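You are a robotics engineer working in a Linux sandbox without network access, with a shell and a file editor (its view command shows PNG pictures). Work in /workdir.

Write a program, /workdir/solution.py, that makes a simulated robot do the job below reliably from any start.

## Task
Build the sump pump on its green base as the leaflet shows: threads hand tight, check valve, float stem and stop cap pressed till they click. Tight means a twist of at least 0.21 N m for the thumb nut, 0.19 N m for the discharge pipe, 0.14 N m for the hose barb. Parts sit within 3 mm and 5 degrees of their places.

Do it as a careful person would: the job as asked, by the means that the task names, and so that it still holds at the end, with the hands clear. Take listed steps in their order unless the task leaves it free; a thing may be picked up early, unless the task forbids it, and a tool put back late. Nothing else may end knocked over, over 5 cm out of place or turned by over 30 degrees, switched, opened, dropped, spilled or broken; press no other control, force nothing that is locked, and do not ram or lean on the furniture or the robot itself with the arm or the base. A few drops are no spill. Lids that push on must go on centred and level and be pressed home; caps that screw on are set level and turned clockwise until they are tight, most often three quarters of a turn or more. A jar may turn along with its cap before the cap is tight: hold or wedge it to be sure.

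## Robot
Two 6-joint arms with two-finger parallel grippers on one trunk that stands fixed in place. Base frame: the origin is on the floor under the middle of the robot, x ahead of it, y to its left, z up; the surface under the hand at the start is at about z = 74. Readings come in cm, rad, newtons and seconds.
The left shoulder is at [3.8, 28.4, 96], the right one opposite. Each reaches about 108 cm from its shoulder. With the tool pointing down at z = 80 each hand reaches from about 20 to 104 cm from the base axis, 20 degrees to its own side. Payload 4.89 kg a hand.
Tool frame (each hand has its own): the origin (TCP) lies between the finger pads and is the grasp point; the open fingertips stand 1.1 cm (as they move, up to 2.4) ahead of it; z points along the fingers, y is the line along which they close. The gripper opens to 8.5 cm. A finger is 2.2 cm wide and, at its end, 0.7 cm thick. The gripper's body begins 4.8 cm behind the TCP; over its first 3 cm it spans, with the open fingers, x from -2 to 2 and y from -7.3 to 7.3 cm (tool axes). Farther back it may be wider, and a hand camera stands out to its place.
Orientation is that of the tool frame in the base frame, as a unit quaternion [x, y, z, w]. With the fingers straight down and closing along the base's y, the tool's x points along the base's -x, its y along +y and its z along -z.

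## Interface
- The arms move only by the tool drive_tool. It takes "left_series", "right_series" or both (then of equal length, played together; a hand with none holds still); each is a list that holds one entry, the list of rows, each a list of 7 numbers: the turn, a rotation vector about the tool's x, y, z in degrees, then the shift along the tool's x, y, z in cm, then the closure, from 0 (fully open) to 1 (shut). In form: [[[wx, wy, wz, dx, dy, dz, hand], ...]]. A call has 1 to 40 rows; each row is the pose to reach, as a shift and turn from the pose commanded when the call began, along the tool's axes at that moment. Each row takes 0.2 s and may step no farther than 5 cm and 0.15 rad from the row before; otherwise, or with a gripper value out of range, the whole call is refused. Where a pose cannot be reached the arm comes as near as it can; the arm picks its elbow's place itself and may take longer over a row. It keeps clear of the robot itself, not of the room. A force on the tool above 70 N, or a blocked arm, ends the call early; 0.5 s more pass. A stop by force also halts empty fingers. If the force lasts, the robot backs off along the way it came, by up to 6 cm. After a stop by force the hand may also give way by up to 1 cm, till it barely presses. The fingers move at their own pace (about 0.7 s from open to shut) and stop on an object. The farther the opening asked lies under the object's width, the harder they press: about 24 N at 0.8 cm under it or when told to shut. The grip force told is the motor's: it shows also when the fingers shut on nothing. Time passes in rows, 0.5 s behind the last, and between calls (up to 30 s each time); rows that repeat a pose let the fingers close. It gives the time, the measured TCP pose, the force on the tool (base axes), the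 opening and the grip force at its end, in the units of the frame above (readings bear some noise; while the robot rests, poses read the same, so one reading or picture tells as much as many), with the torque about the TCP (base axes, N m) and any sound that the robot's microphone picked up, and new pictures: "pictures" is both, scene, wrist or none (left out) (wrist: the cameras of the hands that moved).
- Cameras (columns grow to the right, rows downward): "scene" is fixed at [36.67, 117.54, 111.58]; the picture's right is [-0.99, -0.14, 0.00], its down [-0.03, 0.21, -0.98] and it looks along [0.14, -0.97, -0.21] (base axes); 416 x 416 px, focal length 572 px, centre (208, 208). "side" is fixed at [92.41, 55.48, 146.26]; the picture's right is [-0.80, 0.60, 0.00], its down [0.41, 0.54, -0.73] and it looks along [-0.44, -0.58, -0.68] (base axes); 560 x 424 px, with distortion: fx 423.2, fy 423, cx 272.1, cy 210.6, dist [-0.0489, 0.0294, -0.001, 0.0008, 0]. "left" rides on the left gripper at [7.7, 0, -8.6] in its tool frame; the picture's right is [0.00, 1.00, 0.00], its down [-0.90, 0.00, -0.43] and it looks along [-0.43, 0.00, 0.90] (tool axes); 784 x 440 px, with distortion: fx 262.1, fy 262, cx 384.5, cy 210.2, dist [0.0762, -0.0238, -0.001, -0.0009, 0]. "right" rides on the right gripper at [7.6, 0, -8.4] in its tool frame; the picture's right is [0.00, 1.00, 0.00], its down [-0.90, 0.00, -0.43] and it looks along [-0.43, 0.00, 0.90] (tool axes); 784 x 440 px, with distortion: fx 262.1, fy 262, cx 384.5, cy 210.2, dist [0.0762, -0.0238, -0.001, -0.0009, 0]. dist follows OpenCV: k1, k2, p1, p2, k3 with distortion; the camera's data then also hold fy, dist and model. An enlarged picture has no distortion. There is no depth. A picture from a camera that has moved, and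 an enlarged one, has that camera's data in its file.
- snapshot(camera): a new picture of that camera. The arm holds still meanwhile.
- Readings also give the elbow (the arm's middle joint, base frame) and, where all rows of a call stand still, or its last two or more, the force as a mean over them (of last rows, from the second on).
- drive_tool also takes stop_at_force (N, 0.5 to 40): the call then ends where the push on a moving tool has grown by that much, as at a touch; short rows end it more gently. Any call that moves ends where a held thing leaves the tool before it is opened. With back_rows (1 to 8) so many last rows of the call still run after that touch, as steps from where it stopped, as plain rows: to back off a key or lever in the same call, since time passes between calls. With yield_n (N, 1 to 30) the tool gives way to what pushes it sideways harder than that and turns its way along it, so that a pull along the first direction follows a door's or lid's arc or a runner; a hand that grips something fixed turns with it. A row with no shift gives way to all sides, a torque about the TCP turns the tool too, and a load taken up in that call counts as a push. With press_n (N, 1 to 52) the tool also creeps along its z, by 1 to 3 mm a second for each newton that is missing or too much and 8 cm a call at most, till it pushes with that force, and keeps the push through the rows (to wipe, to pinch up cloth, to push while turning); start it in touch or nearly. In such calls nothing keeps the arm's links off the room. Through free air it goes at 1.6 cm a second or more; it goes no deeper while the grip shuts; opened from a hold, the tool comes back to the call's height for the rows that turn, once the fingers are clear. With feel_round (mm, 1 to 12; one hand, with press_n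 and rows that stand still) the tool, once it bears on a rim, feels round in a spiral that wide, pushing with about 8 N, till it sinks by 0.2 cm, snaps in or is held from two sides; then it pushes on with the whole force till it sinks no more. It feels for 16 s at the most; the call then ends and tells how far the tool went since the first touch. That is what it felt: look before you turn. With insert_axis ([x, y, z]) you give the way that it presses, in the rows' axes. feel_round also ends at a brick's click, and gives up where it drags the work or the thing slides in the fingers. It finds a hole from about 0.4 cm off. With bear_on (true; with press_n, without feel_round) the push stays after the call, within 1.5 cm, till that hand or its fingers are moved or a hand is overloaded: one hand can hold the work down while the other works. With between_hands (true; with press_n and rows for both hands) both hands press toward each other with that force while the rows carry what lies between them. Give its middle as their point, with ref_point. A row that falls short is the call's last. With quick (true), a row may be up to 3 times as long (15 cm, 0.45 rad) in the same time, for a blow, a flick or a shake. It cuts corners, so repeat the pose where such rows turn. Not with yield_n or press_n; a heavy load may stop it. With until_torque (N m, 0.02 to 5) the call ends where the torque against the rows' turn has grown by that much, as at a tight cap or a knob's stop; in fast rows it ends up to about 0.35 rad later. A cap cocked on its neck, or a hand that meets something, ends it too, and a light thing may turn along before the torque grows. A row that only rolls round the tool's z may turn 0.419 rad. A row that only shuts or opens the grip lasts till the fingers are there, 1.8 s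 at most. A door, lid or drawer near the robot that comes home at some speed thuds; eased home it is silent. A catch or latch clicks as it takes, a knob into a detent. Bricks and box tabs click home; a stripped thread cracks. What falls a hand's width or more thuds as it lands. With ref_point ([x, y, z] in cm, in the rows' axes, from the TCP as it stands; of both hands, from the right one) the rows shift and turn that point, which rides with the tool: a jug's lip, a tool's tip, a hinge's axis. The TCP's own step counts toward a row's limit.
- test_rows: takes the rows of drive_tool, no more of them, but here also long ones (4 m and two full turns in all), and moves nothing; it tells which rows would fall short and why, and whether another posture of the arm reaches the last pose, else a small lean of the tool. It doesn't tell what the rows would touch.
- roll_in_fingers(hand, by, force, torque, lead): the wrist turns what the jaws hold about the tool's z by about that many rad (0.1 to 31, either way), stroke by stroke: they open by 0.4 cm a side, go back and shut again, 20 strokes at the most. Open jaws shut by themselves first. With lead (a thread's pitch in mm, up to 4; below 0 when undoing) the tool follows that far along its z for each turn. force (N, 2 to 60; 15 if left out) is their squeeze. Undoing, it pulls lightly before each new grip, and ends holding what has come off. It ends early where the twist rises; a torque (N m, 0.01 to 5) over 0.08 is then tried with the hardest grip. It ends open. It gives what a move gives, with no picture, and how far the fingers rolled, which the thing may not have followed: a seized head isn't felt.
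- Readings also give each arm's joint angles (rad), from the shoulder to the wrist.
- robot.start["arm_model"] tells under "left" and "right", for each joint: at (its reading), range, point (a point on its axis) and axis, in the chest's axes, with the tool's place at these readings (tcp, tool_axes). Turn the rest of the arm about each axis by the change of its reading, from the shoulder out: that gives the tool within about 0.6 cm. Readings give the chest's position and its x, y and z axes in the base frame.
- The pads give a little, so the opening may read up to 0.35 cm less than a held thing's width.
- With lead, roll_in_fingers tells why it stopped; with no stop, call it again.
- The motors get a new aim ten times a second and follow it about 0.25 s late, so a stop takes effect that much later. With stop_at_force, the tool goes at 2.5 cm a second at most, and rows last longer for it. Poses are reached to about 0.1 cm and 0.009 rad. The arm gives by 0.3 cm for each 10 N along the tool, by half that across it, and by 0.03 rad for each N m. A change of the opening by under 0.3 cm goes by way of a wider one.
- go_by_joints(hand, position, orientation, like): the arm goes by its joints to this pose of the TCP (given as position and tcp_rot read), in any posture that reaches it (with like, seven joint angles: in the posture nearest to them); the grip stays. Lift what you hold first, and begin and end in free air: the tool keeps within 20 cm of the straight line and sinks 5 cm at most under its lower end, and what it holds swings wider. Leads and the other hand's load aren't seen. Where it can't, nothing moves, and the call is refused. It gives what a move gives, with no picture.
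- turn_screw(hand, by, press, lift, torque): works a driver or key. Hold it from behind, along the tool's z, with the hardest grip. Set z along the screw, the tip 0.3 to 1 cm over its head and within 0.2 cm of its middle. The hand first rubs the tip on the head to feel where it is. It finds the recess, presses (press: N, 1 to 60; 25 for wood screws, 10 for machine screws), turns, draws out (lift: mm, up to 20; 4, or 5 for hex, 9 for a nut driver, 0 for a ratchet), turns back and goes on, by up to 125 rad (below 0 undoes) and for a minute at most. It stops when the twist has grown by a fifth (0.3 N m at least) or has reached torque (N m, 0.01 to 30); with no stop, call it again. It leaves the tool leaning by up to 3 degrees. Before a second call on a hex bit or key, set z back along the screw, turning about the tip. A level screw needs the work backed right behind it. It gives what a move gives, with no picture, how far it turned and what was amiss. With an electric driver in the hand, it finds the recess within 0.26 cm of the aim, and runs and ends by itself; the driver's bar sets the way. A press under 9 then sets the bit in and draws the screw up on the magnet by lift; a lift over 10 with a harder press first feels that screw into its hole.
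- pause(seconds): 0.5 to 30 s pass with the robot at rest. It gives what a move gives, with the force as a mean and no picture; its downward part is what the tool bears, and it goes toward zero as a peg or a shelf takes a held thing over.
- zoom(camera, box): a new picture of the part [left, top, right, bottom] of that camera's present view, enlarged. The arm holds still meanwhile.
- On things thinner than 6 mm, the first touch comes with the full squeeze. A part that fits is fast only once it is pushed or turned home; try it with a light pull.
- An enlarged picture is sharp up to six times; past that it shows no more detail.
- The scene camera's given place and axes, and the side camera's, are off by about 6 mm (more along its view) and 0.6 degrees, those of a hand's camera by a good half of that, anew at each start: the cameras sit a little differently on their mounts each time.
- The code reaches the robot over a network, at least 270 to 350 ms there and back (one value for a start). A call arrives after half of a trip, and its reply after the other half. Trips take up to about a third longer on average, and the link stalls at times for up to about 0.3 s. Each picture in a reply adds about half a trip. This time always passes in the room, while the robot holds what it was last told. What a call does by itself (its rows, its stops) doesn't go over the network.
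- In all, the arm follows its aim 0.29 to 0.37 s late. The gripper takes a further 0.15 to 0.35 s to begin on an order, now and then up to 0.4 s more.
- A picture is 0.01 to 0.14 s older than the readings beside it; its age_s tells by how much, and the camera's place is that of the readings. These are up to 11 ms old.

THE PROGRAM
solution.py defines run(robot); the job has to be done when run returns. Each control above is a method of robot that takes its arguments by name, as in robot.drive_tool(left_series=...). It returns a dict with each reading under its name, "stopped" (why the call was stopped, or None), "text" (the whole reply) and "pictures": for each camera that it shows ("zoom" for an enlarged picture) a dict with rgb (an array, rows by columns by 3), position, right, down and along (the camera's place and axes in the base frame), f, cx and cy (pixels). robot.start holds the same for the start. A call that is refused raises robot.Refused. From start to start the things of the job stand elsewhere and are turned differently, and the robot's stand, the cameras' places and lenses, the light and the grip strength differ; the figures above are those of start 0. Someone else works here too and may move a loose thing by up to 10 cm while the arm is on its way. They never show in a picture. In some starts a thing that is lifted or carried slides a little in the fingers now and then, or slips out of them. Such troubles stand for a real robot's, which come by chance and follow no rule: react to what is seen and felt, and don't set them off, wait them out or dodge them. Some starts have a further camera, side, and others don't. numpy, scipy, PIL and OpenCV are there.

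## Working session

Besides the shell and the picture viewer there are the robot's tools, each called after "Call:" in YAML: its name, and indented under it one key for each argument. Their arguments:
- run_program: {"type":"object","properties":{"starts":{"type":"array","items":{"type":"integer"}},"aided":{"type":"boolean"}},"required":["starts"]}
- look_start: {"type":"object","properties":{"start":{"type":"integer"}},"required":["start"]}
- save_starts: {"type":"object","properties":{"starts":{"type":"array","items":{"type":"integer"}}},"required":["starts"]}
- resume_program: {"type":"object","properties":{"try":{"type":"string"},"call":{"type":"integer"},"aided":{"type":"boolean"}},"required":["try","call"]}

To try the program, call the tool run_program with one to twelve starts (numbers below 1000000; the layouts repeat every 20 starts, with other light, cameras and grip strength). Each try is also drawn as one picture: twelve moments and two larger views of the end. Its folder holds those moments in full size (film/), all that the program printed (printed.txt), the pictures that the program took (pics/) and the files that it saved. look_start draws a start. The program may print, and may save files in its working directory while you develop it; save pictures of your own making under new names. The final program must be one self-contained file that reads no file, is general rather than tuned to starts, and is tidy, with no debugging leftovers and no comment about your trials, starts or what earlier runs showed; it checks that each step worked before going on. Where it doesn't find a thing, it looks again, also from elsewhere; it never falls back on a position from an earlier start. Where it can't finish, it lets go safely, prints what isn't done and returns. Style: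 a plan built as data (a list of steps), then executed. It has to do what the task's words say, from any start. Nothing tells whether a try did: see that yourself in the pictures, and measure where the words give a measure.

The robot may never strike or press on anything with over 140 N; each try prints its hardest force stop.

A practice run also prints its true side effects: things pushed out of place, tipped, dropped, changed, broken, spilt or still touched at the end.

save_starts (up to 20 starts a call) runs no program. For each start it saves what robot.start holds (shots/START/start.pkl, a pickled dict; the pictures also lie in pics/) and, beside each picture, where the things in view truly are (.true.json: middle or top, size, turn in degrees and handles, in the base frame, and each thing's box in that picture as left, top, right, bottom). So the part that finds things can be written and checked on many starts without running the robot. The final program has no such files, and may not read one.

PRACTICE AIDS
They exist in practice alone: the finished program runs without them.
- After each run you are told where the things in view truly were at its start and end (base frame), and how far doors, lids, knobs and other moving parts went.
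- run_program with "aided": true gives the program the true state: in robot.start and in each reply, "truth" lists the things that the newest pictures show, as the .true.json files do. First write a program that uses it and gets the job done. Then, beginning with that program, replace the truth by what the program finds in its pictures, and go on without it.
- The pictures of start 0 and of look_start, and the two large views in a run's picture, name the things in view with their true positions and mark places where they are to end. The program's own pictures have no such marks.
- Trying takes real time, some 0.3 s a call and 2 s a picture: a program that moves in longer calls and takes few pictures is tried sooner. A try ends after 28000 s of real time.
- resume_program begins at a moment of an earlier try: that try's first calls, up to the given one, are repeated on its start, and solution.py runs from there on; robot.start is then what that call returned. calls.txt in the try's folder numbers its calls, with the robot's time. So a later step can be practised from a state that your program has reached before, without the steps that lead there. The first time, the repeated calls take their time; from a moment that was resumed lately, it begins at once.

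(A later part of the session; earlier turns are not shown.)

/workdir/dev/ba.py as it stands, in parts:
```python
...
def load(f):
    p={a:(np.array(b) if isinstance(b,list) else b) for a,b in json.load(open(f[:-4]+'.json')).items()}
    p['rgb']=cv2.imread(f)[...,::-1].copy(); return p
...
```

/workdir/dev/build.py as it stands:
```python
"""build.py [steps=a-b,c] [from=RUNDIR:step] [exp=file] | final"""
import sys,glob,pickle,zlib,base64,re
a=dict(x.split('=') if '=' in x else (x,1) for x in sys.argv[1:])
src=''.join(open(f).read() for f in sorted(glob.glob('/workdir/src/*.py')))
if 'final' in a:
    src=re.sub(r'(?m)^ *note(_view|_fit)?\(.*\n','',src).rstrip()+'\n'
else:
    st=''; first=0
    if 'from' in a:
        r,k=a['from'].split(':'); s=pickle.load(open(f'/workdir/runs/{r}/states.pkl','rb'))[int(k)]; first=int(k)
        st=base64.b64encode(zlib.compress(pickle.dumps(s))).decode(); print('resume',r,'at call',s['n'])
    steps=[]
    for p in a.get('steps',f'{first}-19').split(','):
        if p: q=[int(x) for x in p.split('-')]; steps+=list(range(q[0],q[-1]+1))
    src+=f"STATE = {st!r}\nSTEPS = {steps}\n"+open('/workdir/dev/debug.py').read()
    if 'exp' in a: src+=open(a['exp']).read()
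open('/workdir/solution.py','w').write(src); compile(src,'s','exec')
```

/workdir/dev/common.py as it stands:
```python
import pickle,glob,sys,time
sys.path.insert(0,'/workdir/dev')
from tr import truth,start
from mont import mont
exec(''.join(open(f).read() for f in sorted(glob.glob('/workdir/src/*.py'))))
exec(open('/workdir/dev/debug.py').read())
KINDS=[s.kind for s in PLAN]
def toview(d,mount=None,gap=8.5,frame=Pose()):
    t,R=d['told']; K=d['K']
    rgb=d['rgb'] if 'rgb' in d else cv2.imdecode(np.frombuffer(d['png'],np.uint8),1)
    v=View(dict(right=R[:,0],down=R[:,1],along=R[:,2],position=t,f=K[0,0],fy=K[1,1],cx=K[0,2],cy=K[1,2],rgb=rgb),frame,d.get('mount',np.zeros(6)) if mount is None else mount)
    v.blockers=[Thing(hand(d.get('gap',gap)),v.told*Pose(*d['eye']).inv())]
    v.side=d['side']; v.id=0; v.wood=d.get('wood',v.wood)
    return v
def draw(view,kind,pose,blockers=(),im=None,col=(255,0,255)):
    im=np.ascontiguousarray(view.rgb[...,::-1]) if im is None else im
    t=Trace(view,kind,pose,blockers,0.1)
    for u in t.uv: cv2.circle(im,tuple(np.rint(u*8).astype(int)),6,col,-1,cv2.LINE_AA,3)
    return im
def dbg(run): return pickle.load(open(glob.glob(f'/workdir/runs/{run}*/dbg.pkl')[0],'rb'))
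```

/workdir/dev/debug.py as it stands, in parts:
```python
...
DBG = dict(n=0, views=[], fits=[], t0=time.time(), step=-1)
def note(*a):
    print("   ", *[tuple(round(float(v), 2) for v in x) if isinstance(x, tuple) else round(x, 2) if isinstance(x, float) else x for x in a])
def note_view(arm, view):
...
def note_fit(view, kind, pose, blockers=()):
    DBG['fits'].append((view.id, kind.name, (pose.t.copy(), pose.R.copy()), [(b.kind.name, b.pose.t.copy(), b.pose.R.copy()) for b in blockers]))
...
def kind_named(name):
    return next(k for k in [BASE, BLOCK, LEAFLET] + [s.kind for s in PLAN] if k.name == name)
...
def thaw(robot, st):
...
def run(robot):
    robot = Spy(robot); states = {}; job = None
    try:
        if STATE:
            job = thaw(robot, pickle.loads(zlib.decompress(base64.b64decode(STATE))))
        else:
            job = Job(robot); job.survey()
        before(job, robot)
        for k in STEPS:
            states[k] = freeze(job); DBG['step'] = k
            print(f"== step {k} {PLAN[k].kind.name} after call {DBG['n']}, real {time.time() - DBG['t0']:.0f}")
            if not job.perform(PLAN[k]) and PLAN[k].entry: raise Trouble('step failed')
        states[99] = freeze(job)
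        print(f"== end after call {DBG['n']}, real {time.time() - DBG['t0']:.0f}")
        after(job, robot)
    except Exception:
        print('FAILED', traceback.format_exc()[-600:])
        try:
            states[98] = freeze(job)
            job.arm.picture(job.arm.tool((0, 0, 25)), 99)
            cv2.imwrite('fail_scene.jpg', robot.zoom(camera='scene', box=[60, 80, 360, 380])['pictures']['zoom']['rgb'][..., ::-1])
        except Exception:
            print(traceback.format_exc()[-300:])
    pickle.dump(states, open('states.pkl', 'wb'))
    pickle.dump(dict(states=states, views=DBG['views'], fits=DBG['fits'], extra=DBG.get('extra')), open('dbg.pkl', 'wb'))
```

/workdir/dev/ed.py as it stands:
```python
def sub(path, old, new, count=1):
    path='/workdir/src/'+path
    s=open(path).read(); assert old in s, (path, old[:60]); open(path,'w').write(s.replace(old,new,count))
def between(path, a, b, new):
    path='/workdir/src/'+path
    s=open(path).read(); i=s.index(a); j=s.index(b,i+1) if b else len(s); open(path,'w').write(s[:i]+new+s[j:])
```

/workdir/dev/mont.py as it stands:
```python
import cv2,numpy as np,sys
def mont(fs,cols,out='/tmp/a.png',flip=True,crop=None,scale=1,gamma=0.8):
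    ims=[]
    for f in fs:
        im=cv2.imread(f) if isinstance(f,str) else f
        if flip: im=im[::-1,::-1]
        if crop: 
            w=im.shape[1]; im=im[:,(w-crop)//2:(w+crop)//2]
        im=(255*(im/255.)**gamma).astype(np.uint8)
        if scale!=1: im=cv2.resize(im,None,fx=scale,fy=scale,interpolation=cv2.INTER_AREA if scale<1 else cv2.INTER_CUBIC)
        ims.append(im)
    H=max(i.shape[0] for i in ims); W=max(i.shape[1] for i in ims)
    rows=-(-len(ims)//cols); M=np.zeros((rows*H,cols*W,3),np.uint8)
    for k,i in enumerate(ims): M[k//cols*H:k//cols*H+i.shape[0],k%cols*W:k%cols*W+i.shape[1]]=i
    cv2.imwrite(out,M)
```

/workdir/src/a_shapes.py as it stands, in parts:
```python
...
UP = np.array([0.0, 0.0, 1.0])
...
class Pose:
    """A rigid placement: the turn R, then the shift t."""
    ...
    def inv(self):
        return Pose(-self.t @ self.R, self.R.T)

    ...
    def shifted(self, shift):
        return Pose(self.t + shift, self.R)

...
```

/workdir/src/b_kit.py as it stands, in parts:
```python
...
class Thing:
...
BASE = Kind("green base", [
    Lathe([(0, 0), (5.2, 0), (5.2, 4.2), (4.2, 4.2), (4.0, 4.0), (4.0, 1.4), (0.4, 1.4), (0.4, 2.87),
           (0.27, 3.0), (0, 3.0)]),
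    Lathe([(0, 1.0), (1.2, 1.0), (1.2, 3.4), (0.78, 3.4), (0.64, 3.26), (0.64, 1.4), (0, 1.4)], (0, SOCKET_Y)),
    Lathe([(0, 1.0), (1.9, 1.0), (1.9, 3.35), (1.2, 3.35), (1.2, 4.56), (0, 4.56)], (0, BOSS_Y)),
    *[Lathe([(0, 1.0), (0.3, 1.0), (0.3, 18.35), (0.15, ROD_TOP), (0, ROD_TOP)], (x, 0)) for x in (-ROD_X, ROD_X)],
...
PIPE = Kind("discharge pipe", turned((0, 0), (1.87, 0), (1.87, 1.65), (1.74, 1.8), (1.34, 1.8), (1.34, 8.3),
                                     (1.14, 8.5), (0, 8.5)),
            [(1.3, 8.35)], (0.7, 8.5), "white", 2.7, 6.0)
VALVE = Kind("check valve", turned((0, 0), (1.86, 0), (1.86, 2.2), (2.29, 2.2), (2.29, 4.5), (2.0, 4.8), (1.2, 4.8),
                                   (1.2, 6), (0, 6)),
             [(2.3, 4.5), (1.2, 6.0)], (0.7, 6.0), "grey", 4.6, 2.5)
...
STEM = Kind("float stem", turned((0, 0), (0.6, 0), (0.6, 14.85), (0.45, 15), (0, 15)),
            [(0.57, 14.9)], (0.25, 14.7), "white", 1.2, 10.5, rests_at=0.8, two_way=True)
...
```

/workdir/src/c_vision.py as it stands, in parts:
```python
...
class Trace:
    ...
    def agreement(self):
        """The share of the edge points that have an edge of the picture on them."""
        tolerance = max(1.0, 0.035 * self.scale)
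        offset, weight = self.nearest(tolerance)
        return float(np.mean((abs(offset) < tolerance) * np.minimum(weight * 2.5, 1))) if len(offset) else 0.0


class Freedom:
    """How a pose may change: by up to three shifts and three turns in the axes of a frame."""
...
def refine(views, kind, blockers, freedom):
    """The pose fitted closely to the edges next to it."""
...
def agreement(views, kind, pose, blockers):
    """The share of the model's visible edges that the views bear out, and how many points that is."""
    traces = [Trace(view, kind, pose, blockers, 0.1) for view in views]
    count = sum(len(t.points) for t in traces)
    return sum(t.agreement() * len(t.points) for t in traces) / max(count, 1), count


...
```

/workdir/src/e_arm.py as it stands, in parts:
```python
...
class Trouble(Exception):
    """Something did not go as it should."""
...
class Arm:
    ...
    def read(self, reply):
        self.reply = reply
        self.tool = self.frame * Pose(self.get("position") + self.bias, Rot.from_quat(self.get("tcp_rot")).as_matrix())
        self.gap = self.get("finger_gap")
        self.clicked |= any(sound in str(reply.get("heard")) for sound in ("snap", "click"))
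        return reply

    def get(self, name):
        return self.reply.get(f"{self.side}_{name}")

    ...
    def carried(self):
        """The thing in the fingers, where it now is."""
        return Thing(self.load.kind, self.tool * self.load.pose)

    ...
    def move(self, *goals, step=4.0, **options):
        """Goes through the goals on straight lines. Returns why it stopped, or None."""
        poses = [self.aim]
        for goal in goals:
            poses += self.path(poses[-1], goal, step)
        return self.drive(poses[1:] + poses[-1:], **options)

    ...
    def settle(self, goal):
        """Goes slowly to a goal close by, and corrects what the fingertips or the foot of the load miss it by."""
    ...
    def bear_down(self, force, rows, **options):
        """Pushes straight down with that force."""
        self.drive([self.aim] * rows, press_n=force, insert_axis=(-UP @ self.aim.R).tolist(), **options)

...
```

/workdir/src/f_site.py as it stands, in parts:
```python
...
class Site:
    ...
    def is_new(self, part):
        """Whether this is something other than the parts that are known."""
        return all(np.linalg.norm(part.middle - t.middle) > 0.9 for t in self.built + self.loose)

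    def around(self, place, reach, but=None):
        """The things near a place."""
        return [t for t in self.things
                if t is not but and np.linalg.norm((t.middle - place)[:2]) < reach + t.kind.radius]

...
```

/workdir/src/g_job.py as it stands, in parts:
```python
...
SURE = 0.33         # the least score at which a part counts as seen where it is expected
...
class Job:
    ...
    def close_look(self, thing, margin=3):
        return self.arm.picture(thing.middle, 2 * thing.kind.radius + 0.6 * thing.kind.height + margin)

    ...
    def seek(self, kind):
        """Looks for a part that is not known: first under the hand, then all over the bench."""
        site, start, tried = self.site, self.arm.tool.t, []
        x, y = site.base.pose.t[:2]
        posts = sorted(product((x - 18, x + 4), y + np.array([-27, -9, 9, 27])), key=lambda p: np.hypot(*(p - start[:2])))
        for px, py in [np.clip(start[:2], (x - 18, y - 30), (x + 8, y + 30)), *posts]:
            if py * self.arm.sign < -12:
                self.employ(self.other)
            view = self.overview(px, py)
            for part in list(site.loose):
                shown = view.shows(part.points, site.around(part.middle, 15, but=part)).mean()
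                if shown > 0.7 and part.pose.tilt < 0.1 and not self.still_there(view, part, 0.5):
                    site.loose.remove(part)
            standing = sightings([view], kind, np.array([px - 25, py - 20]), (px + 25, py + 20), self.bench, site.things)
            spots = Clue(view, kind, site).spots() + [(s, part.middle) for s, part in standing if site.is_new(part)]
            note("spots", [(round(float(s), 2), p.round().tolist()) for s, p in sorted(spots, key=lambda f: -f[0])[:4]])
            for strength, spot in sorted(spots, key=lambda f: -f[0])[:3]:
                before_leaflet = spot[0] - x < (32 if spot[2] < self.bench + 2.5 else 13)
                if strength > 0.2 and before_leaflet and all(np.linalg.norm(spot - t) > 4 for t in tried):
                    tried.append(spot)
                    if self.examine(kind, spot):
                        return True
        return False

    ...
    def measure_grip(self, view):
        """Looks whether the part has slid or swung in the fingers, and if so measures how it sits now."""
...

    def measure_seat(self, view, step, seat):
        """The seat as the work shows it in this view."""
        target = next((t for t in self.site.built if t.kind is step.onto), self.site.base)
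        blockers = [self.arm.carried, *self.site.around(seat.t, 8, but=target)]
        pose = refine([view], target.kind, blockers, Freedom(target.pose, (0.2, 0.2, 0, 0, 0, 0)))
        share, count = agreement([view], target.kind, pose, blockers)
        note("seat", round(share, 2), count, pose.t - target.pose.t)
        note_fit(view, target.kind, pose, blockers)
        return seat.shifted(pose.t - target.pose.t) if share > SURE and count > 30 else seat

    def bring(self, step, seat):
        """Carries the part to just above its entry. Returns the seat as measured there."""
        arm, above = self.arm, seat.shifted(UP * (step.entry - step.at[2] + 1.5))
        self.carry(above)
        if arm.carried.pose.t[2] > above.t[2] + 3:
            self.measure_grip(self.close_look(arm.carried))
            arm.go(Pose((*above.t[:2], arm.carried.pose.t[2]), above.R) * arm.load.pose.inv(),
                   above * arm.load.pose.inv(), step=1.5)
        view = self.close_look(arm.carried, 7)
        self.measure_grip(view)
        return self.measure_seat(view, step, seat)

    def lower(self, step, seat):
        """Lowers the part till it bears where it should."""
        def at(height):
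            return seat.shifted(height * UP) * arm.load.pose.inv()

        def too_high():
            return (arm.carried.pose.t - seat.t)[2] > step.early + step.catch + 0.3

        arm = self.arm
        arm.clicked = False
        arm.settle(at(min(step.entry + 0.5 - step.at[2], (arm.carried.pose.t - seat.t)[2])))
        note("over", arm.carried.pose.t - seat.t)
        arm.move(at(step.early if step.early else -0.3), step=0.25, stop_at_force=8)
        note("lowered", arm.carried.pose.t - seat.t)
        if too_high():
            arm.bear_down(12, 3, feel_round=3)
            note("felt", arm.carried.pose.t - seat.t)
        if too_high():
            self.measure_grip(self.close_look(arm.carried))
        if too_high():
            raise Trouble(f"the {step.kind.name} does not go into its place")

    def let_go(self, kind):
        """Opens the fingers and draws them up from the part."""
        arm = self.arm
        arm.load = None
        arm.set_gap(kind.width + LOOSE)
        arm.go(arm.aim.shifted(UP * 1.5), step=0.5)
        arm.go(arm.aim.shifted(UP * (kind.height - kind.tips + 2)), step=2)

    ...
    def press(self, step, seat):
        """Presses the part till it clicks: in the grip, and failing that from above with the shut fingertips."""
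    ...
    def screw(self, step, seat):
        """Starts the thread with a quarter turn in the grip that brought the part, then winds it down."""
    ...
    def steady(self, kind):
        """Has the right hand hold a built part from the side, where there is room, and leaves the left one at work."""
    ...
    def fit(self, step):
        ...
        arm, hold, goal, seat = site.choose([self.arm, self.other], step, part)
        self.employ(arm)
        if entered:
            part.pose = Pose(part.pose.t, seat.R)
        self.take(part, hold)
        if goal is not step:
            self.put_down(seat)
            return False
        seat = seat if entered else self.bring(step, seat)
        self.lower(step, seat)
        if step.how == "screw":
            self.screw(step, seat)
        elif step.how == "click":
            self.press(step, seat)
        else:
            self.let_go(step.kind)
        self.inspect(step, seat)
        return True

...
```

View /tmp/a.png

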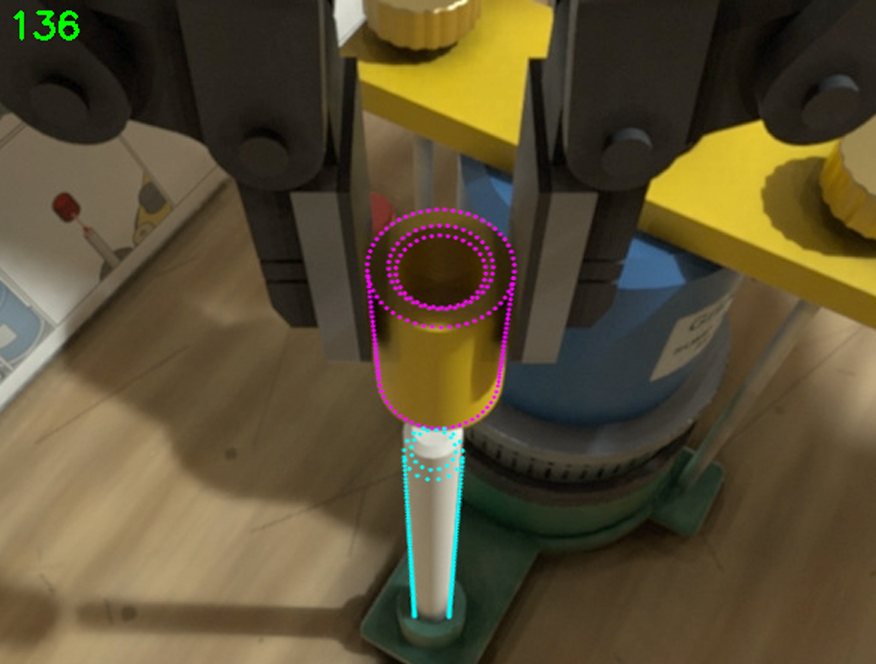

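```bash
cd /workdir; cat > /tmp/e.py <<'EOF'
exec(open('dev/ed.py').read())
between('g_job.py','    def measure_seat(','    def bring(','''    def measure_seat(self, view, seat):
        """The seat, corrected by the little that the base is seen to be off in this view."""
        base = self.site.base
        blockers = [self.arm.carried, *self.site.around(seat.t, 8, but=base)]
        pose = refine([view], BASE, blockers, Freedom(base.pose, (0.1, 0.1, 0, 0, 0, 0)))
        share, count = agreement([view], BASE, pose, blockers)
        shift = pose.t - base.pose.t
        note("seat", round(share, 2), count, shift)
        note_fit(view, BASE, pose, blockers)
        return seat.shifted(0.7 * shift) if share > SURE and count > 30 and np.linalg.norm(shift) < 0.15 else seat

''')
sub('g_job.py','return self.measure_seat(view, step, seat)','return self.measure_seat(view, seat)')
between('g_job.py','    def lower(','    def let_go(','''    def lower(self, step, seat):
        """Lowers the part till it bears where it should; where it catches, it feels for the hole."""
        def too_high():
            return (arm.carried.pose.t - seat.t)[2] > step.early + step.catch + 0.3

        arm = self.arm
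        arm.clicked = False
        seated = seat * arm.load.pose.inv()
        arm.settle(seated.shifted(UP * min(step.entry + 0.5 - step.at[2], (arm.carried.pose.t - seat.t)[2])))
        note("over", arm.carried.pose.t - seat.t)
        end = seated.shifted(UP * (step.early or -0.3))
        for _ in range(2):
            arm.move(end, step=0.25, stop_at_force=8)
            note("lowered", arm.carried.pose.t - seat.t)
            if too_high():
                arm.bear_down(12, 3, feel_round=3)
                note("felt", arm.carried.pose.t - seat.t)
            if not too_high():
                return
            end = Pose((*arm.tool.t[:2], end.t[2]), end.R)
        self.measure_grip(self.close_look(arm.carried))
        if too_high():
            raise Trouble(f"the {step.kind.name} does not go into its place")

''')
sub('g_job.py','''        seat = seat if entered else self.bring(step, seat)
        self.lower(step, seat)
        if step.how == "screw":
            self.screw(step, seat)
        elif step.how == "click":
            self.press(step, seat)
''','''        aim = seat if entered else self.bring(step, seat)
        self.lower(step, aim)
        if step.how == "screw":
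            self.screw(step, aim)
        elif step.how == "click":
            self.press(step, aim)
''')
sub('f_site.py','''        """Whether this is something other than the parts that are known."""
        return all(np.linalg.norm(part.middle - t.middle) > 0.9 for t in self.built + self.loose)
''','''        """Whether this is something other than the parts that are known. In the pump, parts lie inside one another."""
        known = self.loose + [t for t in self.built if t.kind.colour == part.kind.colour]
        return all(np.linalg.norm(part.middle - t.middle) > 0.9 for t in known)

    def may_lie_at(self, spot):
        """Whether a part can be there: on the pump, or on the bench round it."""
        x, y, z = spot - self.base.pose.t
        return spot[0] > self.edge - 1 and x < (32 if z < 2.5 else 13) and -44 < y < 40
''')
sub('g_job.py','''                before_leaflet = spot[0] - x < (32 if spot[2] < self.bench + 2.5 else 13)
                if strength > 0.2 and before_leaflet and all(np.linalg.norm(spot - t) > 4 for t in tried):''','''                if strength > 0.2 and all(np.linalg.norm(spot - t) > 4 for t in tried):''')
sub('g_job.py','''            note("spots",''','''            spots = [(strength, spot) for strength, spot in spots if site.may_lie_at(spot)]
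            note("spots",''')
s=open('dev/debug.py').read()
s=s.replace('''    pickle.dump(states, open('states.pkl', 'wb'))''','''    print('-' * 3000); print('\\n'.join(DBG.get('sum', [])[-25:]))
    pickle.dump(states, open('states.pkl', 'wb'))''')
s=s.replace('''def note(*a):
''','''_print = print
def print(*a):
    t = str(a[0])
    if t.startswith(('Trouble', 'FAILED', '== end')): DBG.setdefault('sum', []).append(f"s{DBG['step']} " + ' '.join(map(str, a)).replace('Trouble with the ', '')[-150:])
    _print(*a)
def note(*a):
    if a[0] in ('felt', 'examined') or a[0] == 'tight' and a[1]: DBG.setdefault('sum', []).append(f"s{DBG['step']} {a[0]}" + (f" {a[3]:.2f} tilt {a[5] or 0:.0f}" if a[0] == 'examined' else ''))
''')
open('dev/debug.py','w').write(s)
EOF
python3 /tmp/e.py; grep -n "onto" src/*.py; cat > dev/t_seat.py <<'EOF'
exec(open('/workdir/dev/common.py').read())
import collections
T=collections.defaultdict(list)
for run in sys.argv[1:]:
    D=dbg(run)
    for j,name,p,bl in D['fits']:
        d=D['views'][j]
        if d['load'] and name in ('float stem','discharge pipe','check valve') and bl and name!=d['load'][0]:
            job=thaw(None,D['states'][d['step']]); v=toview(d); base=job.site.base
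            blockers=[Thing(kind_named(b[0]),Pose(*b[1:])) for b in bl if b[0]!='green base']+[t for t in job.site.built if t.kind.name==name]
            pose=refine([v],BASE,blockers,Freedom(base.pose,(0.1,0.1,0,0,0,0))); sh,c=agreement([v],BASE,pose,blockers)
            if len(T[run,d['step']])<1: print(run,d['step'],round(sh,2),c,(pose.t-base.pose.t)[:2])
            T[run,d['step']].append(1)
EOF
python3 dev/t_seat.py 023_start28 023_start31 023_start32 023_start33 023_start44 023_start45
```

```text
src/b_kit.py:57:    onto: Kind = None       # the part that takes it, if that is not the base; it is held for tightening
src/b_kit.py:136:    Step("click", VALVE, (0, BOSS_Y, 9.93), entry=11.93, onto=PIPE, catch=0.6),
src/b_kit.py:137:    Step("screw", BARB, (0, BOSS_Y, 14.73), entry=15.93, onto=VALVE, catch=0.6, pitch=0.2, torque=0.14, turns=2.7),
src/b_kit.py:138:    Step("tighten", BARB, (0, BOSS_Y, 14.73), onto=VALVE, pitch=0.2, torque=0.14),
src/b_kit.py:140:    Step("set", SPACER, (0, SOCKET_Y, 3.4), entry=16.4, onto=STEM, early=4.5),
src/b_kit.py:141:    Step("set", FLOAT, (0, SOCKET_Y, 6.4), entry=16.4, onto=STEM, early=0.3),
src/b_kit.py:142:    Step("click", CAP, (0, SOCKET_Y, 15.3), entry=16.4, onto=STEM, catch=0.6),
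src/g_job.py:432:        if step.onto:
src/g_job.py:433:            self.steady(step.onto)
023_start28 13 0.49 191 [0.02 0.  ]
023_start28 14 0.56 179 [-0.05  0.04]
023_start28 17 0.75 229 [-0.09 -0.04]
023_start28 18 0.44 92 [-0.03  0.01]
023_start28 19 0.69 223 [-0.09 -0.05]
023_start31 13 0.71 178 [0.07 0.05]
023_start31 14 0.69 147 [0.09 0.05]
023_start31 17 0.73 110 [-0.08  0.01]
023_start31 18 0.52 93 [ 0.01 -0.03]
023_start31 19 0.0 0 [0. 0.]
023_start32 13 0.72 183 [0.07 0.04]
023_start32 14 0.56 276 [0.08 0.03]
023_start32 17 0.75 265 [-0.01 -0.04]
023_start32 18 0.57 92 [0.05 0.  ]
023_start32 19 0.0 0 [ 0. -0.]
023_start33 13 0.71 192 [-0.    0.05]
023_start33 14 0.58 154 [ 0.01 -0.02]
023_start33 17 0.62 346 [-0.03 -0.02]
023_start44 13 0.63 199 [0.01 0.03]
023_start44 14 0.65 269 [-0.    0.01]
023_start44 17 0.73 367 [-0.04 -0.01]
023_start44 18 0.5 83 [0.08 0.03]
023_start44 19 0.38 13 [0. 0.]
023_start45 13 0.6 183 [0.   0.01]
023_start45 14 0.52 211 [-0.01 -0.02]
023_start45 17 0.72 111 [-0.03 -0.04]
023_start45 18 0.7 186 [-0.09 -0.04]
```

```bash
cd /workdir; cat > /tmp/e.py <<'EOF'
exec(open('dev/ed.py').read())
sub('b_kit.py','''    onto: Kind = None       # the part that takes it, if that is not the base; it is held for tightening
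''','''    hold: Kind = None       # the part that the other hand holds meanwhile
''')
sub('b_kit.py','entry=11.93, onto=PIPE, ','entry=11.93, ')
sub('b_kit.py','entry=15.93, onto=VALVE, ','entry=15.93, ')
sub('b_kit.py','14.73), onto=VALVE, ','14.73), hold=VALVE, ')
sub('b_kit.py','entry=16.4, onto=STEM, ','entry=16.4, ',3)
sub('g_job.py','''        if step.onto:
            self.steady(step.onto)''','''        if step.hold:
            self.steady(step.hold)''')
EOF
python3 /tmp/e.py; sed -i 's/st.onto/st.hold/' dev/t_choose.py; python3 dev/build.py; grep -n "onto" src/*.py
```

```text
(no output)
```

Call:
run_program:
  starts: [46,47,48,49,50,51,52,53,54,55,56,57]

```text
start 46: the program ran to its end; ended at 1498 s after 584 calls; force stops 0; side effects: none; picture: runs/024_start46/film.png
truly, at the start (base frame, cm): thrust bush middle [69.4, -14.7, 74.4], turned -129.0 degrees; impeller middle [38.0, 8.8, 78.2], turned -172.0 degrees; inlet plate middle [53.1, 22.0, 75.3], turned -107.0 degrees; intake screen middle [39.2, 22.7, 75.4], turned -86.0 degrees; seal plate middle [67.7, 16.4, 75.4], turned -85.0 degrees; shaft seal middle [47.2, 11.1, 74.6], turned 106.0 degrees; pump motor middle [37.4, -18.2, 79.0], turned 90.0 degrees; pump yoke middle [35.1, -4.4, 74.5], turned -1.0 degrees; float spacer middle [63.5, -19.4, 75.5], turned 160.0 degrees; float middle [39.1, -29.0, 76.5], turned -80.0 degrees; thumb nut middle [48.9, -22.7, 74.7], turned -50.0 degrees; thumb nut middle [42.8, -5.1, 74.7], turned 50.0 degrees; discharge pipe middle [85.4, -28.3, 78.2], turned 71.0 degrees; check valve middle [50.6, -31.7, 77.0], turned -58.0 degrees; hose barb middle [56.8, -20.6, 76.5], turned -47.0 degrees; float stem middle [62.7, -32.5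, 82.3], turned -88.0 degrees
truly, at the end (base frame, cm): thrust bush middle [57.5, -4.5, 75.8], turned -63.0 degrees; impeller middle [57.5, -4.5, 80.4], turned 173.0 degrees; inlet plate middle [57.5, -4.4, 78.8], turned -137.0 degrees; intake screen middle [57.5, -4.4, 80.2], turned -144.0 degrees; seal plate middle [57.5, -4.4, 82.3], turned -113.0 degrees; shaft seal middle [57.5, -4.4, 82.9], turned 97.0 degrees; pump motor middle [57.5, -4.5, 87.3], turned -89.0 degrees; pump yoke middle [57.6, -4.4, 90.3], turned -90.0 degrees; float spacer middle [57.5, 5.3, 78.9], turned -120.0 degrees; float middle [57.5, 5.2, 82.9], turned -48.0 degrees; thumb nut middle [63.5, -4.5, 91.5], turned 91.0 degrees; thumb nut middle [51.5, -4.5, 91.5], turned 50.0 degrees; discharge pipe middle [57.5, -14.3, 81.7], turned 72.0 degrees; check valve middle [57.5, -14.3, 86.9], turned -29.0 degrees; hose barb middle [57.5, -14.3, 91.2], turned -33.0 degrees; float stem middle [57.5, 5.3, 82.9], turned -43.0 degrees
------------------------------------------------------------------------------------------------------------------------------------------------------------------------------------------------------------------------------------------------------------------------------------------------------------------------------------------------------------------------------------------------------------------------------------------------------------------------------------------------------------------------------------------------------------------------------------------------------------------------------------------------------------------------------------------------------------------------------------------------------------------------------------------------------------------------------------------------------------------------------------------------------------------------------------------------------------------------------------------------------------------------------------------------------------------------------------------------------------------------------------------------------------------------------------------------------------------------------------------------------------------------------------------------------------------------------------------------------------------------------------------------------------------------------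------------------------------------------------------------------------------------------------------------------------------------------------------------------------------------------------------------------------------------------------------------------------------------------------------------------------------------------------------------------------------------------------------------------------------------------------------------------------------------------------------------------------------------------------------------------------------------------------------------------------------------------------------------------------------------------------------------------------------------------------------------------------------------------------------------------------------------------------------------------------------------------------------------------------------------------------------------------------------------
s0 thrust bush: the thrust bush was not where it had been
s0 examined 0.54 tilt 0
s10 felt
s10 tight
s11 tight
s12 tight
s15 tight
s19 felt
s19 == end after call 583, real 3517

start 47: the program ran to its end; ended at 1407 s after 575 calls; force stops 0; side effects: none; picture: runs/024_start47/film.png
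truly, at the start (base frame, cm): thrust bush middle [56.4, 25.7, 74.4], turned -110.0 degrees; impeller middle [46.5, 24.7, 78.2], turned -109.0 degrees; inlet plate middle [56.3, 37.5, 75.3], turned -86.0 degrees; intake screen middle [42.7, 36.9, 75.4], turned -91.0 degrees; seal plate middle [72.2, 39.9, 75.4], turned -156.0 degrees; shaft seal middle [48.6, 6.2, 74.6], turned -49.0 degrees; pump motor middle [37.9, -5.0, 79.0], turned -121.0 degrees; pump yoke middle [42.0, 10.5, 74.5], turned 0.0 degrees; float spacer middle [63.1, -18.2, 75.5], turned -164.0 degrees; float middle [41.9, -16.8, 76.5], turned 26.0 degrees; thumb nut middle [76.6, 18.2, 74.7], turned -110.0 degrees; thumb nut middle [47.5, -1.1, 74.7], turned 65.0 degrees; discharge pipe middle [56.8, -11.6, 78.2], turned 83.0 degrees; check valve middle [76.4, -2.5, 77.0], turned 75.0 degrees; hose barb middle [63.3, -8.6, 76.5], turned -32.0 degrees; float stem middle [75.1, -15.6, 82.3], turned -63.0 degrees
truly, at the end (base frame, cm): thrust bush middle [62.5, 10.5, 75.8], turned -124.0 degrees; impeller middle [62.5, 10.5, 80.4], turned -123.0 degrees; inlet plate middle [62.5, 10.5, 78.8], turned -117.0 degrees; intake screen middle [62.5, 10.5, 80.2], turned -151.0 degrees; seal plate middle [62.5, 10.5, 82.3], turned -171.0 degrees; shaft seal middle [62.5, 10.5, 82.9], turned -81.0 degrees; pump motor middle [62.5, 10.4, 87.3], turned -91.0 degrees; pump yoke middle [62.5, 10.5, 90.3], turned 90.0 degrees; float spacer middle [62.5, 20.3, 78.9], turned -119.0 degrees; float middle [62.5, 20.2, 82.9], turned 45.0 degrees; thumb nut middle [68.5, 10.5, 91.5], turned -174.0 degrees; thumb nut middle [56.5, 10.5, 91.5], turned 114.0 degrees; discharge pipe middle [62.5, 0.7, 81.7], turned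 85.0 degrees; check valve middle [62.5, 0.7, 86.9], turned 74.0 degrees; hose barb middle [62.5, 0.7, 91.2], turned -18.0 degrees; float stem middle [62.5, 20.3, 82.9], turned -33.0 degrees
--------------------------------------------------------------------------------------------------------------------------------------------------------------------------------------------------------------------------------------------------------------------------------------------------------------------------------------------------------------------------------------------------------------------------------------------------------------------------------------------------------------------------------------------------------------------------------------------------------------------------------------------------------------------------------------------------------------------------------------------------------------------------------------------------------------------------------------------------------------------------------------------------------------------------------------------------------------------------------------------------------------------------------------------------------------------------------------------------------------------------------------------------------------------------------------------------------------------------------------------------------------------------------------------------------------------------------------------------------------------------------------------------------------------------------------------------------------------------------------------------------------------------------------------------------------------------------------------------------------------------------------------------------------------------------------------------------------------------------------------------------------------------------------------------------------------------------------------------------------------------------------------------------------------------------------------------------------------------------------------------------------------------------------------------------------------------------------------------------------------------------------------------------------------------------------------------------------------------------------------------------------------------
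s2 inlet plate: the inlet plate slipped out of the fingers
s2 examined 0.82 tilt 0
s5 shaft seal: the shaft seal was not where it had been
s5 examined 0.69 tilt 0
s10 tight
s11 tight
s12 tight
s15 tight
s18 float: the float slipped out of the fingers
s18 examined 0.92 tilt 0
s19 == end after call 574, real 3476

start 48: the program ran to its end; ended at 1366 s after 538 calls; force stops 0; side effects: none; picture: runs/024_start48/film.png
truly, at the start (base frame, cm): thrust bush middle [49.5, 17.9, 74.4], turned -174.0 degrees; impeller middle [38.1, 16.4, 78.2], turned -89.0 degrees; inlet plate middle [51.9, 26.8, 75.3], turned 93.0 degrees; intake screen middle [39.5, 27.0, 75.4], turned -90.0 degrees; seal plate middle [66.1, 25.6, 75.4], turned 34.0 degrees; shaft seal middle [31.8, 12.0, 74.6], turned 105.0 degrees; pump motor middle [35.0, -17.6, 79.0], turned 139.0 degrees; pump yoke middle [38.0, 3.8, 74.5], turned 3.0 degrees; float spacer middle [68.4, -2.3, 75.5], turned 64.0 degrees; float middle [45.7, -18.2, 76.5], turned 9.0 degrees; thumb nut middle [45.0, -8.6, 74.7], turned -109.0 degrees; thumb nut middle [45.9, -2.3, 74.7], turned -89.0 degrees; discharge pipe middle [55.2, -19.4, 78.2], turned -174.0 degrees; check valve middle [47.9, -28.1, 77.0], turned -1.0 degrees; hose barb middle [69.5, 6.7, 76.5], turned -80.0 degrees; float stem middle [62.7, -18.6, 82.3], turned -84.0 degrees
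truly, at the end (base frame, cm): thrust bush middle [57.4, 0.5, 75.8], turned 172.0 degrees; impeller middle [57.5, 0.4, 80.4], turned -105.0 degrees; inlet plate middle [57.5, 0.5, 78.8], turned 62.0 degrees; intake screen middle [57.5, 0.5, 80.2], turned -152.0 degrees; seal plate middle [57.4, 0.4, 82.3], turned 5.0 degrees; shaft seal middle [57.5, 0.4, 82.9], turned 103.0 degrees; pump motor middle [57.4, 0.3, 87.3], turned -92.0 degrees; pump yoke middle [57.4, 0.5, 90.3], turned -90.0 degrees; float spacer middle [57.5, 10.3, 78.9], turned -96.0 degrees; float middle [57.5, 10.4, 82.9], turned 40.0 degrees; thumb nut middle [51.5, 0.5, 91.5], turned -72.0 degrees; thumb nut middle [63.5, 0.5, 91.5], turned -178.0 degrees; discharge pipe middle [57.5, -9.3, 81.7], turned -172.0 degrees; check valve middle [57.5, -9.3, 86.9], turned 27.0 degrees; hose barb middle [57.5, -9.3, 91.2], turned -96.0 degrees; float stem middle [57.5, 10.3, 82.9], turned -55.0 degrees
-----------------------------------------------------------------------------------------------------------------------------------------------------------------------------------------------------------------------------------------------------------------------------------------------------------------------------------------------------------------------------------------------------------------------------------------------------------------------------------------------------------------------------------------------------------------------------------------------------------------------------------------------------------------------------------------------------------------------------------------------------------------------------------------------------------------------------------------------------------------------------------------------------------------------------------------------------------------------------------------------------------------------------------------------------------------------------------------------------------------------------------------------------------------------------------------------------------------------------------------------------------------------------------------------------------------------------------------------------------------------------------------------------------------------------------------------------------------------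----------------------------------------------------------------------------------------------------------------------------------------------------------------------------------------------------------------------------------------------------------------------------------------------------------------------------------------------------------------------------------------------------------------------------------------------------------------------------------------------------------------------------------------------------------------------------------------------------------------------------------------------------------------------------------------------------------------------------------------------------------------------------------------------------------------------------------------------------------------------------------------------------------------------------------------------------
s10 tight
s11 tight
s12 discharge pipe: the discharge pipe slipped out of the fingers
s12 examined 0.79 tilt 0
s12 tight
s15 tight
s19 == end after call 537, real 3336

start 49: the program ran to its end; ended at 1414 s after 564 calls; force stops 0; side effects: none; picture: runs/024_start49/film.png
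truly, at the start (base frame, cm): thrust bush middle [46.3, 10.4, 74.4], turned -133.0 degrees; impeller middle [38.3, 13.8, 78.2], turned -98.0 degrees; inlet plate middle [53.2, 26.9, 75.3], turned -82.0 degrees; intake screen middle [39.8, 26.7, 75.4], turned -110.0 degrees; seal plate middle [65.9, 21.6, 75.4], turned -90.0 degrees; shaft seal middle [31.4, 4.5, 74.6], turned -66.0 degrees; pump motor middle [40.1, -15.0, 79.0], turned -12.0 degrees; pump yoke middle [38.0, 0.3, 74.5], turned 3.0 degrees; float spacer middle [54.0, -14.6, 75.5], turned 83.0 degrees; float middle [33.1, -33.0, 76.5], turned -71.0 degrees; thumb nut middle [49.2, -26.4, 74.7], turned -57.0 degrees; thumb nut middle [70.7, 7.0, 74.7], turned 87.0 degrees; discharge pipe middle [40.6, -26.5, 78.2], turned 18.0 degrees; check valve middle [71.9, -20.6, 77.0], turned 160.0 degrees; hose barb middle [49.1, -15.9, 76.5], turned 170.0 degrees; float stem middle [58.2, -21.3, 82.3], turned -86.0 degrees
truly, at the end (base frame, cm): thrust bush middle [57.5, 0.5, 75.8], turned -133.0 degrees; impeller middle [57.5, 0.5, 80.4], turned -101.0 degrees; inlet plate middle [57.4, 0.6, 78.8], turned -113.0 degrees; intake screen middle [57.5, 0.6, 80.2], turned -169.0 degrees; seal plate middle [57.5, 0.5, 82.3], turned -121.0 degrees; shaft seal middle [57.6, 0.5, 82.9], turned -43.0 degrees; pump motor middle [57.5, 0.5, 87.3], turned -91.0 degrees; pump yoke middle [57.5, 0.5, 90.3], turned -90.0 degrees; float spacer middle [57.5, 10.3, 78.9], turned -150.0 degrees; float middle [57.5, 10.3, 82.9], turned -25.0 degrees; thumb nut middle [63.5, 0.5, 91.5], turned -128.0 degrees; thumb nut middle [51.5, 0.5, 91.5], turned 151.0 degrees; discharge pipe middle [57.5, -9.3, 81.7], turned 33.0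 degrees; check valve middle [57.5, -9.3, 86.9], turned 174.0 degrees; hose barb middle [57.5, -9.3, 91.2], turned -171.0 degrees; float stem middle [57.5, 10.3, 82.9], turned -56.0 degrees
------------------------------------------------------------------------------------------------------------------------------------------------------------------------------------------------------------------------------------------------------------------------------------------------------------------------------------------------------------------------------------------------------------------------------------------------------------------------------------------------------------------------------------------------------------------------------------------------------------------------------------------------------------------------------------------------------------------------------------------------------------------------------------------------------------------------------------------------------------------------------------------------------------------------------------------------------------------------------------------------------------------------------------------------------------------------------------------------------------------------------------------------------------------------------------------------------------------------------------------------------------------------------------------------------------------------------------------------------------------------------------------------------------------------------------------------------------------------------------------------------------------------------------------------------------------------------------------------------------------------------------------------------------------------------------------------------------------------------------------------------------------------------------------------------------------------------------------------------------------------------------------------------------------------------------------------------------------------------------------------------------------------------------------------------------------------------------------------------------------------------------------------------------------------------------------------------------------------
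s1 impeller: the impeller was not where it had been
s1 examined 0.77 tilt 0
s5 shaft seal: something else was taken for the shaft seal
s5 examined 0.47 tilt 0
s5 examined 0.75 tilt 0
s5 examined 0.81 tilt 0
s9 thumb nut: the thumb nut slipped out of the fingers
s9 examined 0.76 tilt 0
s10 tight
s11 tight
s12 tight
s15 tight
s19 == end after call 563, real 3263

start 50: the program ran to its end; ended at 1254 s after 510 calls; force stops 0; side effects: none; picture: runs/024_start50/film.png
truly, at the start (base frame, cm): thrust bush middle [58.4, 16.4, 74.4], turned 60.0 degrees; impeller middle [45.7, 14.8, 78.2], turned 176.0 degrees; inlet plate middle [57.1, 26.9, 75.3], turned -96.0 degrees; intake screen middle [44.1, 27.0, 75.4], turned -96.0 degrees; seal plate middle [72.7, 22.3, 75.4], turned -99.0 degrees; shaft seal middle [69.6, -15.9, 74.6], turned 142.0 degrees; pump motor middle [48.9, -12.8, 79.0], turned -91.0 degrees; pump yoke middle [39.9, 0.6, 74.5], turned -4.0 degrees; float spacer middle [60.9, -19.9, 75.5], turned 38.0 degrees; float middle [45.0, -26.1, 76.5], turned 20.0 degrees; thumb nut middle [49.7, 3.7, 74.7], turned -121.0 degrees; thumb nut middle [75.6, -15.5, 74.7], turned 168.0 degrees; discharge pipe middle [58.7, -30.2, 78.2], turned -159.0 degrees; check valve middle [75.1, -5.3, 77.0], turned -161.0 degrees; hose barb middle [49.4, -3.6, 76.5], turned -16.0 degrees; float stem middle [70.8, -26.8, 82.3], turned -90.0 degrees
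truly, at the end (base frame, cm): thrust bush middle [62.5, 0.5, 75.8], turned 60.0 degrees; impeller middle [62.5, 0.5, 80.4], turned 162.0 degrees; inlet plate middle [62.5, 0.4, 78.8], turned -125.0 degrees; intake screen middle [62.5, 0.5, 80.2], turned -155.0 degrees; seal plate middle [62.4, 0.5, 82.3], turned -129.0 degrees; shaft seal middle [62.4, 0.5, 82.9], turned 88.0 degrees; pump motor middle [62.4, 0.5, 87.3], turned -87.0 degrees; pump yoke middle [62.5, 0.5, 90.3], turned -90.0 degrees; float spacer middle [62.5, 10.3, 78.9], turned 61.0 degrees; float middle [62.5, 10.2, 82.9], turned 47.0 degrees; thumb nut middle [56.5, 0.5, 91.5], turned 17.0 degrees; thumb nut middle [68.5, 0.5, 91.5], turned 81.0 degrees; discharge pipe middle [62.5, -9.3, 81.7], turned -129.0 degrees; check valve middle [62.5, -9.3, 86.9], turned -161.0 degrees; hose barb middle [62.5, -9.3, 91.2], turned -31.0 degrees; float stem middle [62.5, 10.3, 82.9], turned -60.0 degrees
-----------------------------------------------------------------------------------------------------------------------------------------------------------------------------------------------------------------------------------------------------------------------------------------------------------------------------------------------------------------------------------------------------------------------------------------------------------------------------------------------------------------------------------------------------------------------------------------------------------------------------------------------------------------------------------------------------------------------------------------------------------------------------------------------------------------------------------------------------------------------------------------------------------------------------------------------------------------------------------------------------------------------------------------------------------------------------------------------------------------------------------------------------------------------------------------------------------------------------------------------------------------------------------------------------------------------------------------------------------------------------------------------------------------------------------------------------------------------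---------------------------------------------------------------------------------------------------------------------------------------------------------------------------------------------------------------------------------------------------------------------------------------------------------------------------------------------------------------------------------------------------------------------------------------------------------------------------------------------------------------------------------------------------------------------------------------------------------------------------------------------------------------------------------------------------------------------------------------------------------------------------------------------------------------------------------------------------------------------------------------------------------------------------------------------------------------
s5 shaft seal: the shaft seal was not where it had been
s5 examined 0.67 tilt 0
s10 tight
s11 tight
s12 tight
s15 tight
s19 == end after call 509, real 3093

start 51: the program ran to its end; ended at 1360 s after 542 calls; force stops 0; side effects: none; picture: runs/024_start51/film.png
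truly, at the start (base frame, cm): thrust bush middle [71.8, 1.6, 74.4], turned -67.0 degrees; impeller middle [36.4, 14.5, 78.2], turned -97.0 degrees; inlet plate middle [52.8, 27.1, 75.3], turned -97.0 degrees; intake screen middle [38.1, 27.0, 75.4], turned -74.0 degrees; seal plate middle [66.7, 21.1, 75.4], turned 175.0 degrees; shaft seal middle [46.5, 13.8, 74.6], turned 80.0 degrees; pump motor middle [36.2, -14.4, 79.0], turned -93.0 degrees; pump yoke middle [37.8, 1.0, 74.5], turned 3.0 degrees; float spacer middle [46.1, -27.3, 75.5], turned -165.0 degrees; float middle [34.1, -24.5, 76.5], turned -177.0 degrees; thumb nut middle [44.8, -12.6, 74.7], turned 153.0 degrees; thumb nut middle [50.4, -18.4, 74.7], turned -73.0 degrees; discharge pipe middle [53.2, -32.2, 78.2], turned -67.0 degrees; check valve middle [57.6, -21.2, 77.0], turned 163.0 degrees; hose barb middle [69.8, -6.0, 76.5], turned 82.0 degrees; float stem middle [72.0, -19.8, 82.3], turned -86.0 degrees
truly, at the end (base frame, cm): thrust bush middle [57.4, 0.5, 75.8], turned -66.0 degrees; impeller middle [57.5, 0.5, 80.4], turned -111.0 degrees; inlet plate middle [57.4, 0.5, 78.8], turned -127.0 degrees; intake screen middle [57.5, 0.5, 80.2], turned -17.0 degrees; seal plate middle [57.5, 0.5, 82.3], turned 145.0 degrees; shaft seal middle [57.5, 0.5, 82.9], turned 58.0 degrees; pump motor middle [57.5, 0.5, 87.3], turned -90.0 degrees; pump yoke middle [57.6, 0.5, 90.3], turned -90.0 degrees; float spacer middle [57.5, 10.3, 78.9], turned -119.0 degrees; float middle [57.5, 10.3, 82.9], turned -147.0 degrees; thumb nut middle [51.5, 0.5, 91.5], turned -157.0 degrees; thumb nut middle [63.5, 0.5, 91.5], turned -138.0 degrees; discharge pipe middle [57.5, -9.3, 81.7], turned -34.0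 degrees; check valve middle [57.5, -9.3, 86.9], turned 176.0 degrees; hose barb middle [57.5, -9.3, 91.2], turned -18.0 degrees; float stem middle [57.5, 10.3, 82.9], turned -56.0 degrees
---------------------------------------------------------------------------------------------------------------------------------------------------------------------------------------------------------------------------------------------------------------------------------------------------------------------------------------------------------------------------------------------------------------------------------------------------------------------------------------------------------------------------------------------------------------------------------------------------------------------------------------------------------------------------------------------------------------------------------------------------------------------------------------------------------------------------------------------------------------------------------------------------------------------------------------------------------------------------------------------------------------------------------------------------------------------------------------------------------------------------------------------------------------------------------------------------------------------------------------------------------------------------------------------------------------------------------------------------------------------------------------------------------------------------------------------------------------------------------------------------------------------------------------------------------------------------------------------------------------------------------------------------------------------------------------------------------------------------------------------------------------------------------------------------------------------------------------------------------------------------------------------------------------------------------------------------------------------------------------------------------------------------------------------------------------------------------------------------------------------------------------------------------------------------------------------------------------------------------------------------------------------------------------------------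--------------------------------------------------------------------------------
s0 examined 0.76 tilt 0
s9 felt
s10 tight
s11 tight
s12 felt
s12 felt
s12 tight
s14 hose barb: the hose barb slipped out of the fingers
s14 examined 0.66 tilt 0
s15 tight
s19 == end after call 540, real 3239

start 52: the program ran to its end; ended at 570 s after 243 calls; force stops 0; side effects: none; picture: runs/024_start52/film.png
truly, at the start (base frame, cm): thrust bush middle [60.9, 16.5, 74.4], turned -60.0 degrees; impeller middle [45.4, 16.3, 78.2], turned 86.0 degrees; inlet plate middle [61.4, 26.2, 75.3], turned -98.0 degrees; intake screen middle [48.0, 26.5, 75.4], turned -87.0 degrees; seal plate middle [76.6, 29.9, 75.4], turned 60.0 degrees; shaft seal middle [52.2, 13.8, 74.6], turned 167.0 degrees; pump motor middle [52.1, -17.4, 79.0], turned -29.0 degrees; pump yoke middle [45.8, 1.2, 74.5], turned 8.0 degrees; float spacer middle [80.0, -8.5, 75.5], turned -147.0 degrees; float middle [53.0, -28.0, 76.5], turned 3.0 degrees; thumb nut middle [53.5, 6.7, 74.7], turned 135.0 degrees; thumb nut middle [54.0, -3.0, 74.7], turned -81.0 degrees; discharge pipe middle [70.0, -23.2, 78.2], turned -117.0 degrees; check valve middle [63.0, -22.5, 77.0], turned -173.0 degrees; hose barb middle [43.1, -30.8, 76.5], turned 14.0 degrees; float stem middle [78.6, -23.2, 82.3], turned -67.0 degrees
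truly, at the end (base frame, cm): thrust bush middle [67.5, 0.5, 75.8], turned -30.0 degrees; impeller middle [67.5, 0.5, 80.4], turned 72.0 degrees; inlet plate middle [67.4, 0.5, 78.8], turned -129.0 degrees; intake screen middle [67.5, 0.5, 80.2], turned -130.0 degrees; seal plate middle [67.5, 0.5, 82.3], turned 44.0 degrees; shaft seal middle [67.5, 0.5, 82.9], turned 156.0 degrees; pump motor middle [67.5, 0.5, 87.3], turned -91.0 degrees; pump yoke middle [48.9, -4.8, 74.5], turned 8.0 degrees; float spacer middle [80.0, -8.5, 75.5], turned -147.0 degrees; float middle [53.0, -28.0, 76.5], turned 3.0 degrees; thumb nut middle [53.5, 6.7, 74.7], turned 135.0 degrees; thumb nut middle [54.0, -3.0, 74.7], turned -81.0 degrees; discharge pipe middle [70.0, -23.2, 78.2], turned -117.0 degrees; check valve middle [63.0, -22.5, 77.0], turned -173.0 degrees; hose barb middle [43.1, -30.8, 76.5], turned 14.0 degrees; float stem middle [78.6, -23.2, 82.3], turned -67.0 degrees
-----------------------------------------------------------------------------------------------------------------------------------------------------------------------------------------------------------------------------------------------------------------------------------------------------------------------------------------------------------------------------------------------------------------------------------------------------------------------------------------------------------------------------------------------------------------------------------------------------------------------------------------------------------------------------------------------------------------------------------------------------------------------------------------------------------------------------------------------------------------------------------------------------------------------------------------------------------------------------------------------------------------------------------------------------------------------------------------------------------------------------------------------------------------------------------------------------------------------------------------------------------------------------------------------------------------------------------------------------------------------------------------------------------------------------------------------------------------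-------------------------------------------------------------------------------------------------------------------------------------------------------------------------------------------------------------------------------------------------------------------------------------------------------------------------------------------------------------------------------------------------------------------
s8 pump yoke: the pump yoke was not where it had been
s8 examined 0.75 tilt 0
s8 pump yoke: the pump yoke slipped out of the fingers
s8 examined 0.83 tilt 0
s8 pump yoke: no hand can get at the pump yoke
s8 pump yoke: no hand can get at the pump yoke
s8 pump yoke: no hand can get at the pump yoke
s8 pump yoke: no hand can get at the pump yoke
s8 pump yoke: no hand can get at the pump yoke
s8 pump yoke: no hand can get at the pump yoke
s8 pump yoke: no hand can get at the pump yoke
s8 pump yoke: no hand can get at the pump yoke
s8 ].entry: raise Trouble('step failed')
                                                   ^^^^^^^^^^^^^^^^^^^^^^^^^^^^
<run_path>.Trouble: step failed

start 53: the program ran to its end; ended at 1170 s after 488 calls; force stops 0; side effects: none; picture: runs/024_start53/film.png
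truly, at the start (base frame, cm): thrust bush middle [49.6, 5.6, 74.4], turned 27.0 degrees; impeller middle [41.2, 10.6, 78.2], turned -81.0 degrees; inlet plate middle [57.5, 21.0, 75.3], turned -90.0 degrees; intake screen middle [42.8, 21.2, 75.4], turned 8.0 degrees; seal plate middle [71.0, 19.6, 75.4], turned -94.0 degrees; shaft seal middle [77.1, -16.7, 74.6], turned 73.0 degrees; pump motor middle [42.9, -19.7, 79.0], turned 7.0 degrees; pump yoke middle [40.7, -5.7, 74.5], turned 0.0 degrees; float spacer middle [71.2, -24.5, 75.5], turned 161.0 degrees; float middle [39.0, -30.4, 76.5], turned -35.0 degrees; thumb nut middle [51.1, -15.6, 74.7], turned 89.0 degrees; thumb nut middle [47.4, -3.7, 74.7], turned -62.0 degrees; discharge pipe middle [56.8, -24.9, 78.2], turned -175.0 degrees; check valve middle [51.4, -33.6, 77.0], turned -68.0 degrees; hose barb middle [64.9, -24.2, 76.5], turned 63.0 degrees; float stem middle [69.6, -32.6, 82.3], turned -86.0 degrees
truly, at the end (base frame, cm): thrust bush middle [62.5, -4.5, 75.8], turned 12.0 degrees; impeller middle [62.4, -4.5, 80.4], turned -96.0 degrees; inlet plate middle [62.5, -4.6, 78.8], turned -120.0 degrees; intake screen middle [62.5, -4.6, 80.2], turned -38.0 degrees; seal plate middle [62.4, -4.5, 82.3], turned -125.0 degrees; shaft seal middle [62.4, -4.5, 82.9], turned 83.0 degrees; pump motor middle [62.4, -4.4, 87.3], turned -91.0 degrees; pump yoke middle [62.4, -4.5, 90.3], turned -90.0 degrees; float spacer middle [62.5, 5.3, 78.9], turned 174.0 degrees; float middle [62.5, 5.2, 82.9], turned 11.0 degrees; thumb nut middle [68.5, -4.5, 91.5], turned 7.0 degrees; thumb nut middle [56.5, -4.5, 91.5], turned -29.0 degrees; discharge pipe middle [62.5, -14.3, 81.7], turned -174.0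 degrees; check valve middle [62.5, -14.3, 86.9], turned -38.0 degrees; hose barb middle [62.5, -14.3, 91.2], turned 78.0 degrees; float stem middle [62.5, 5.3, 82.9], turned -41.0 degrees
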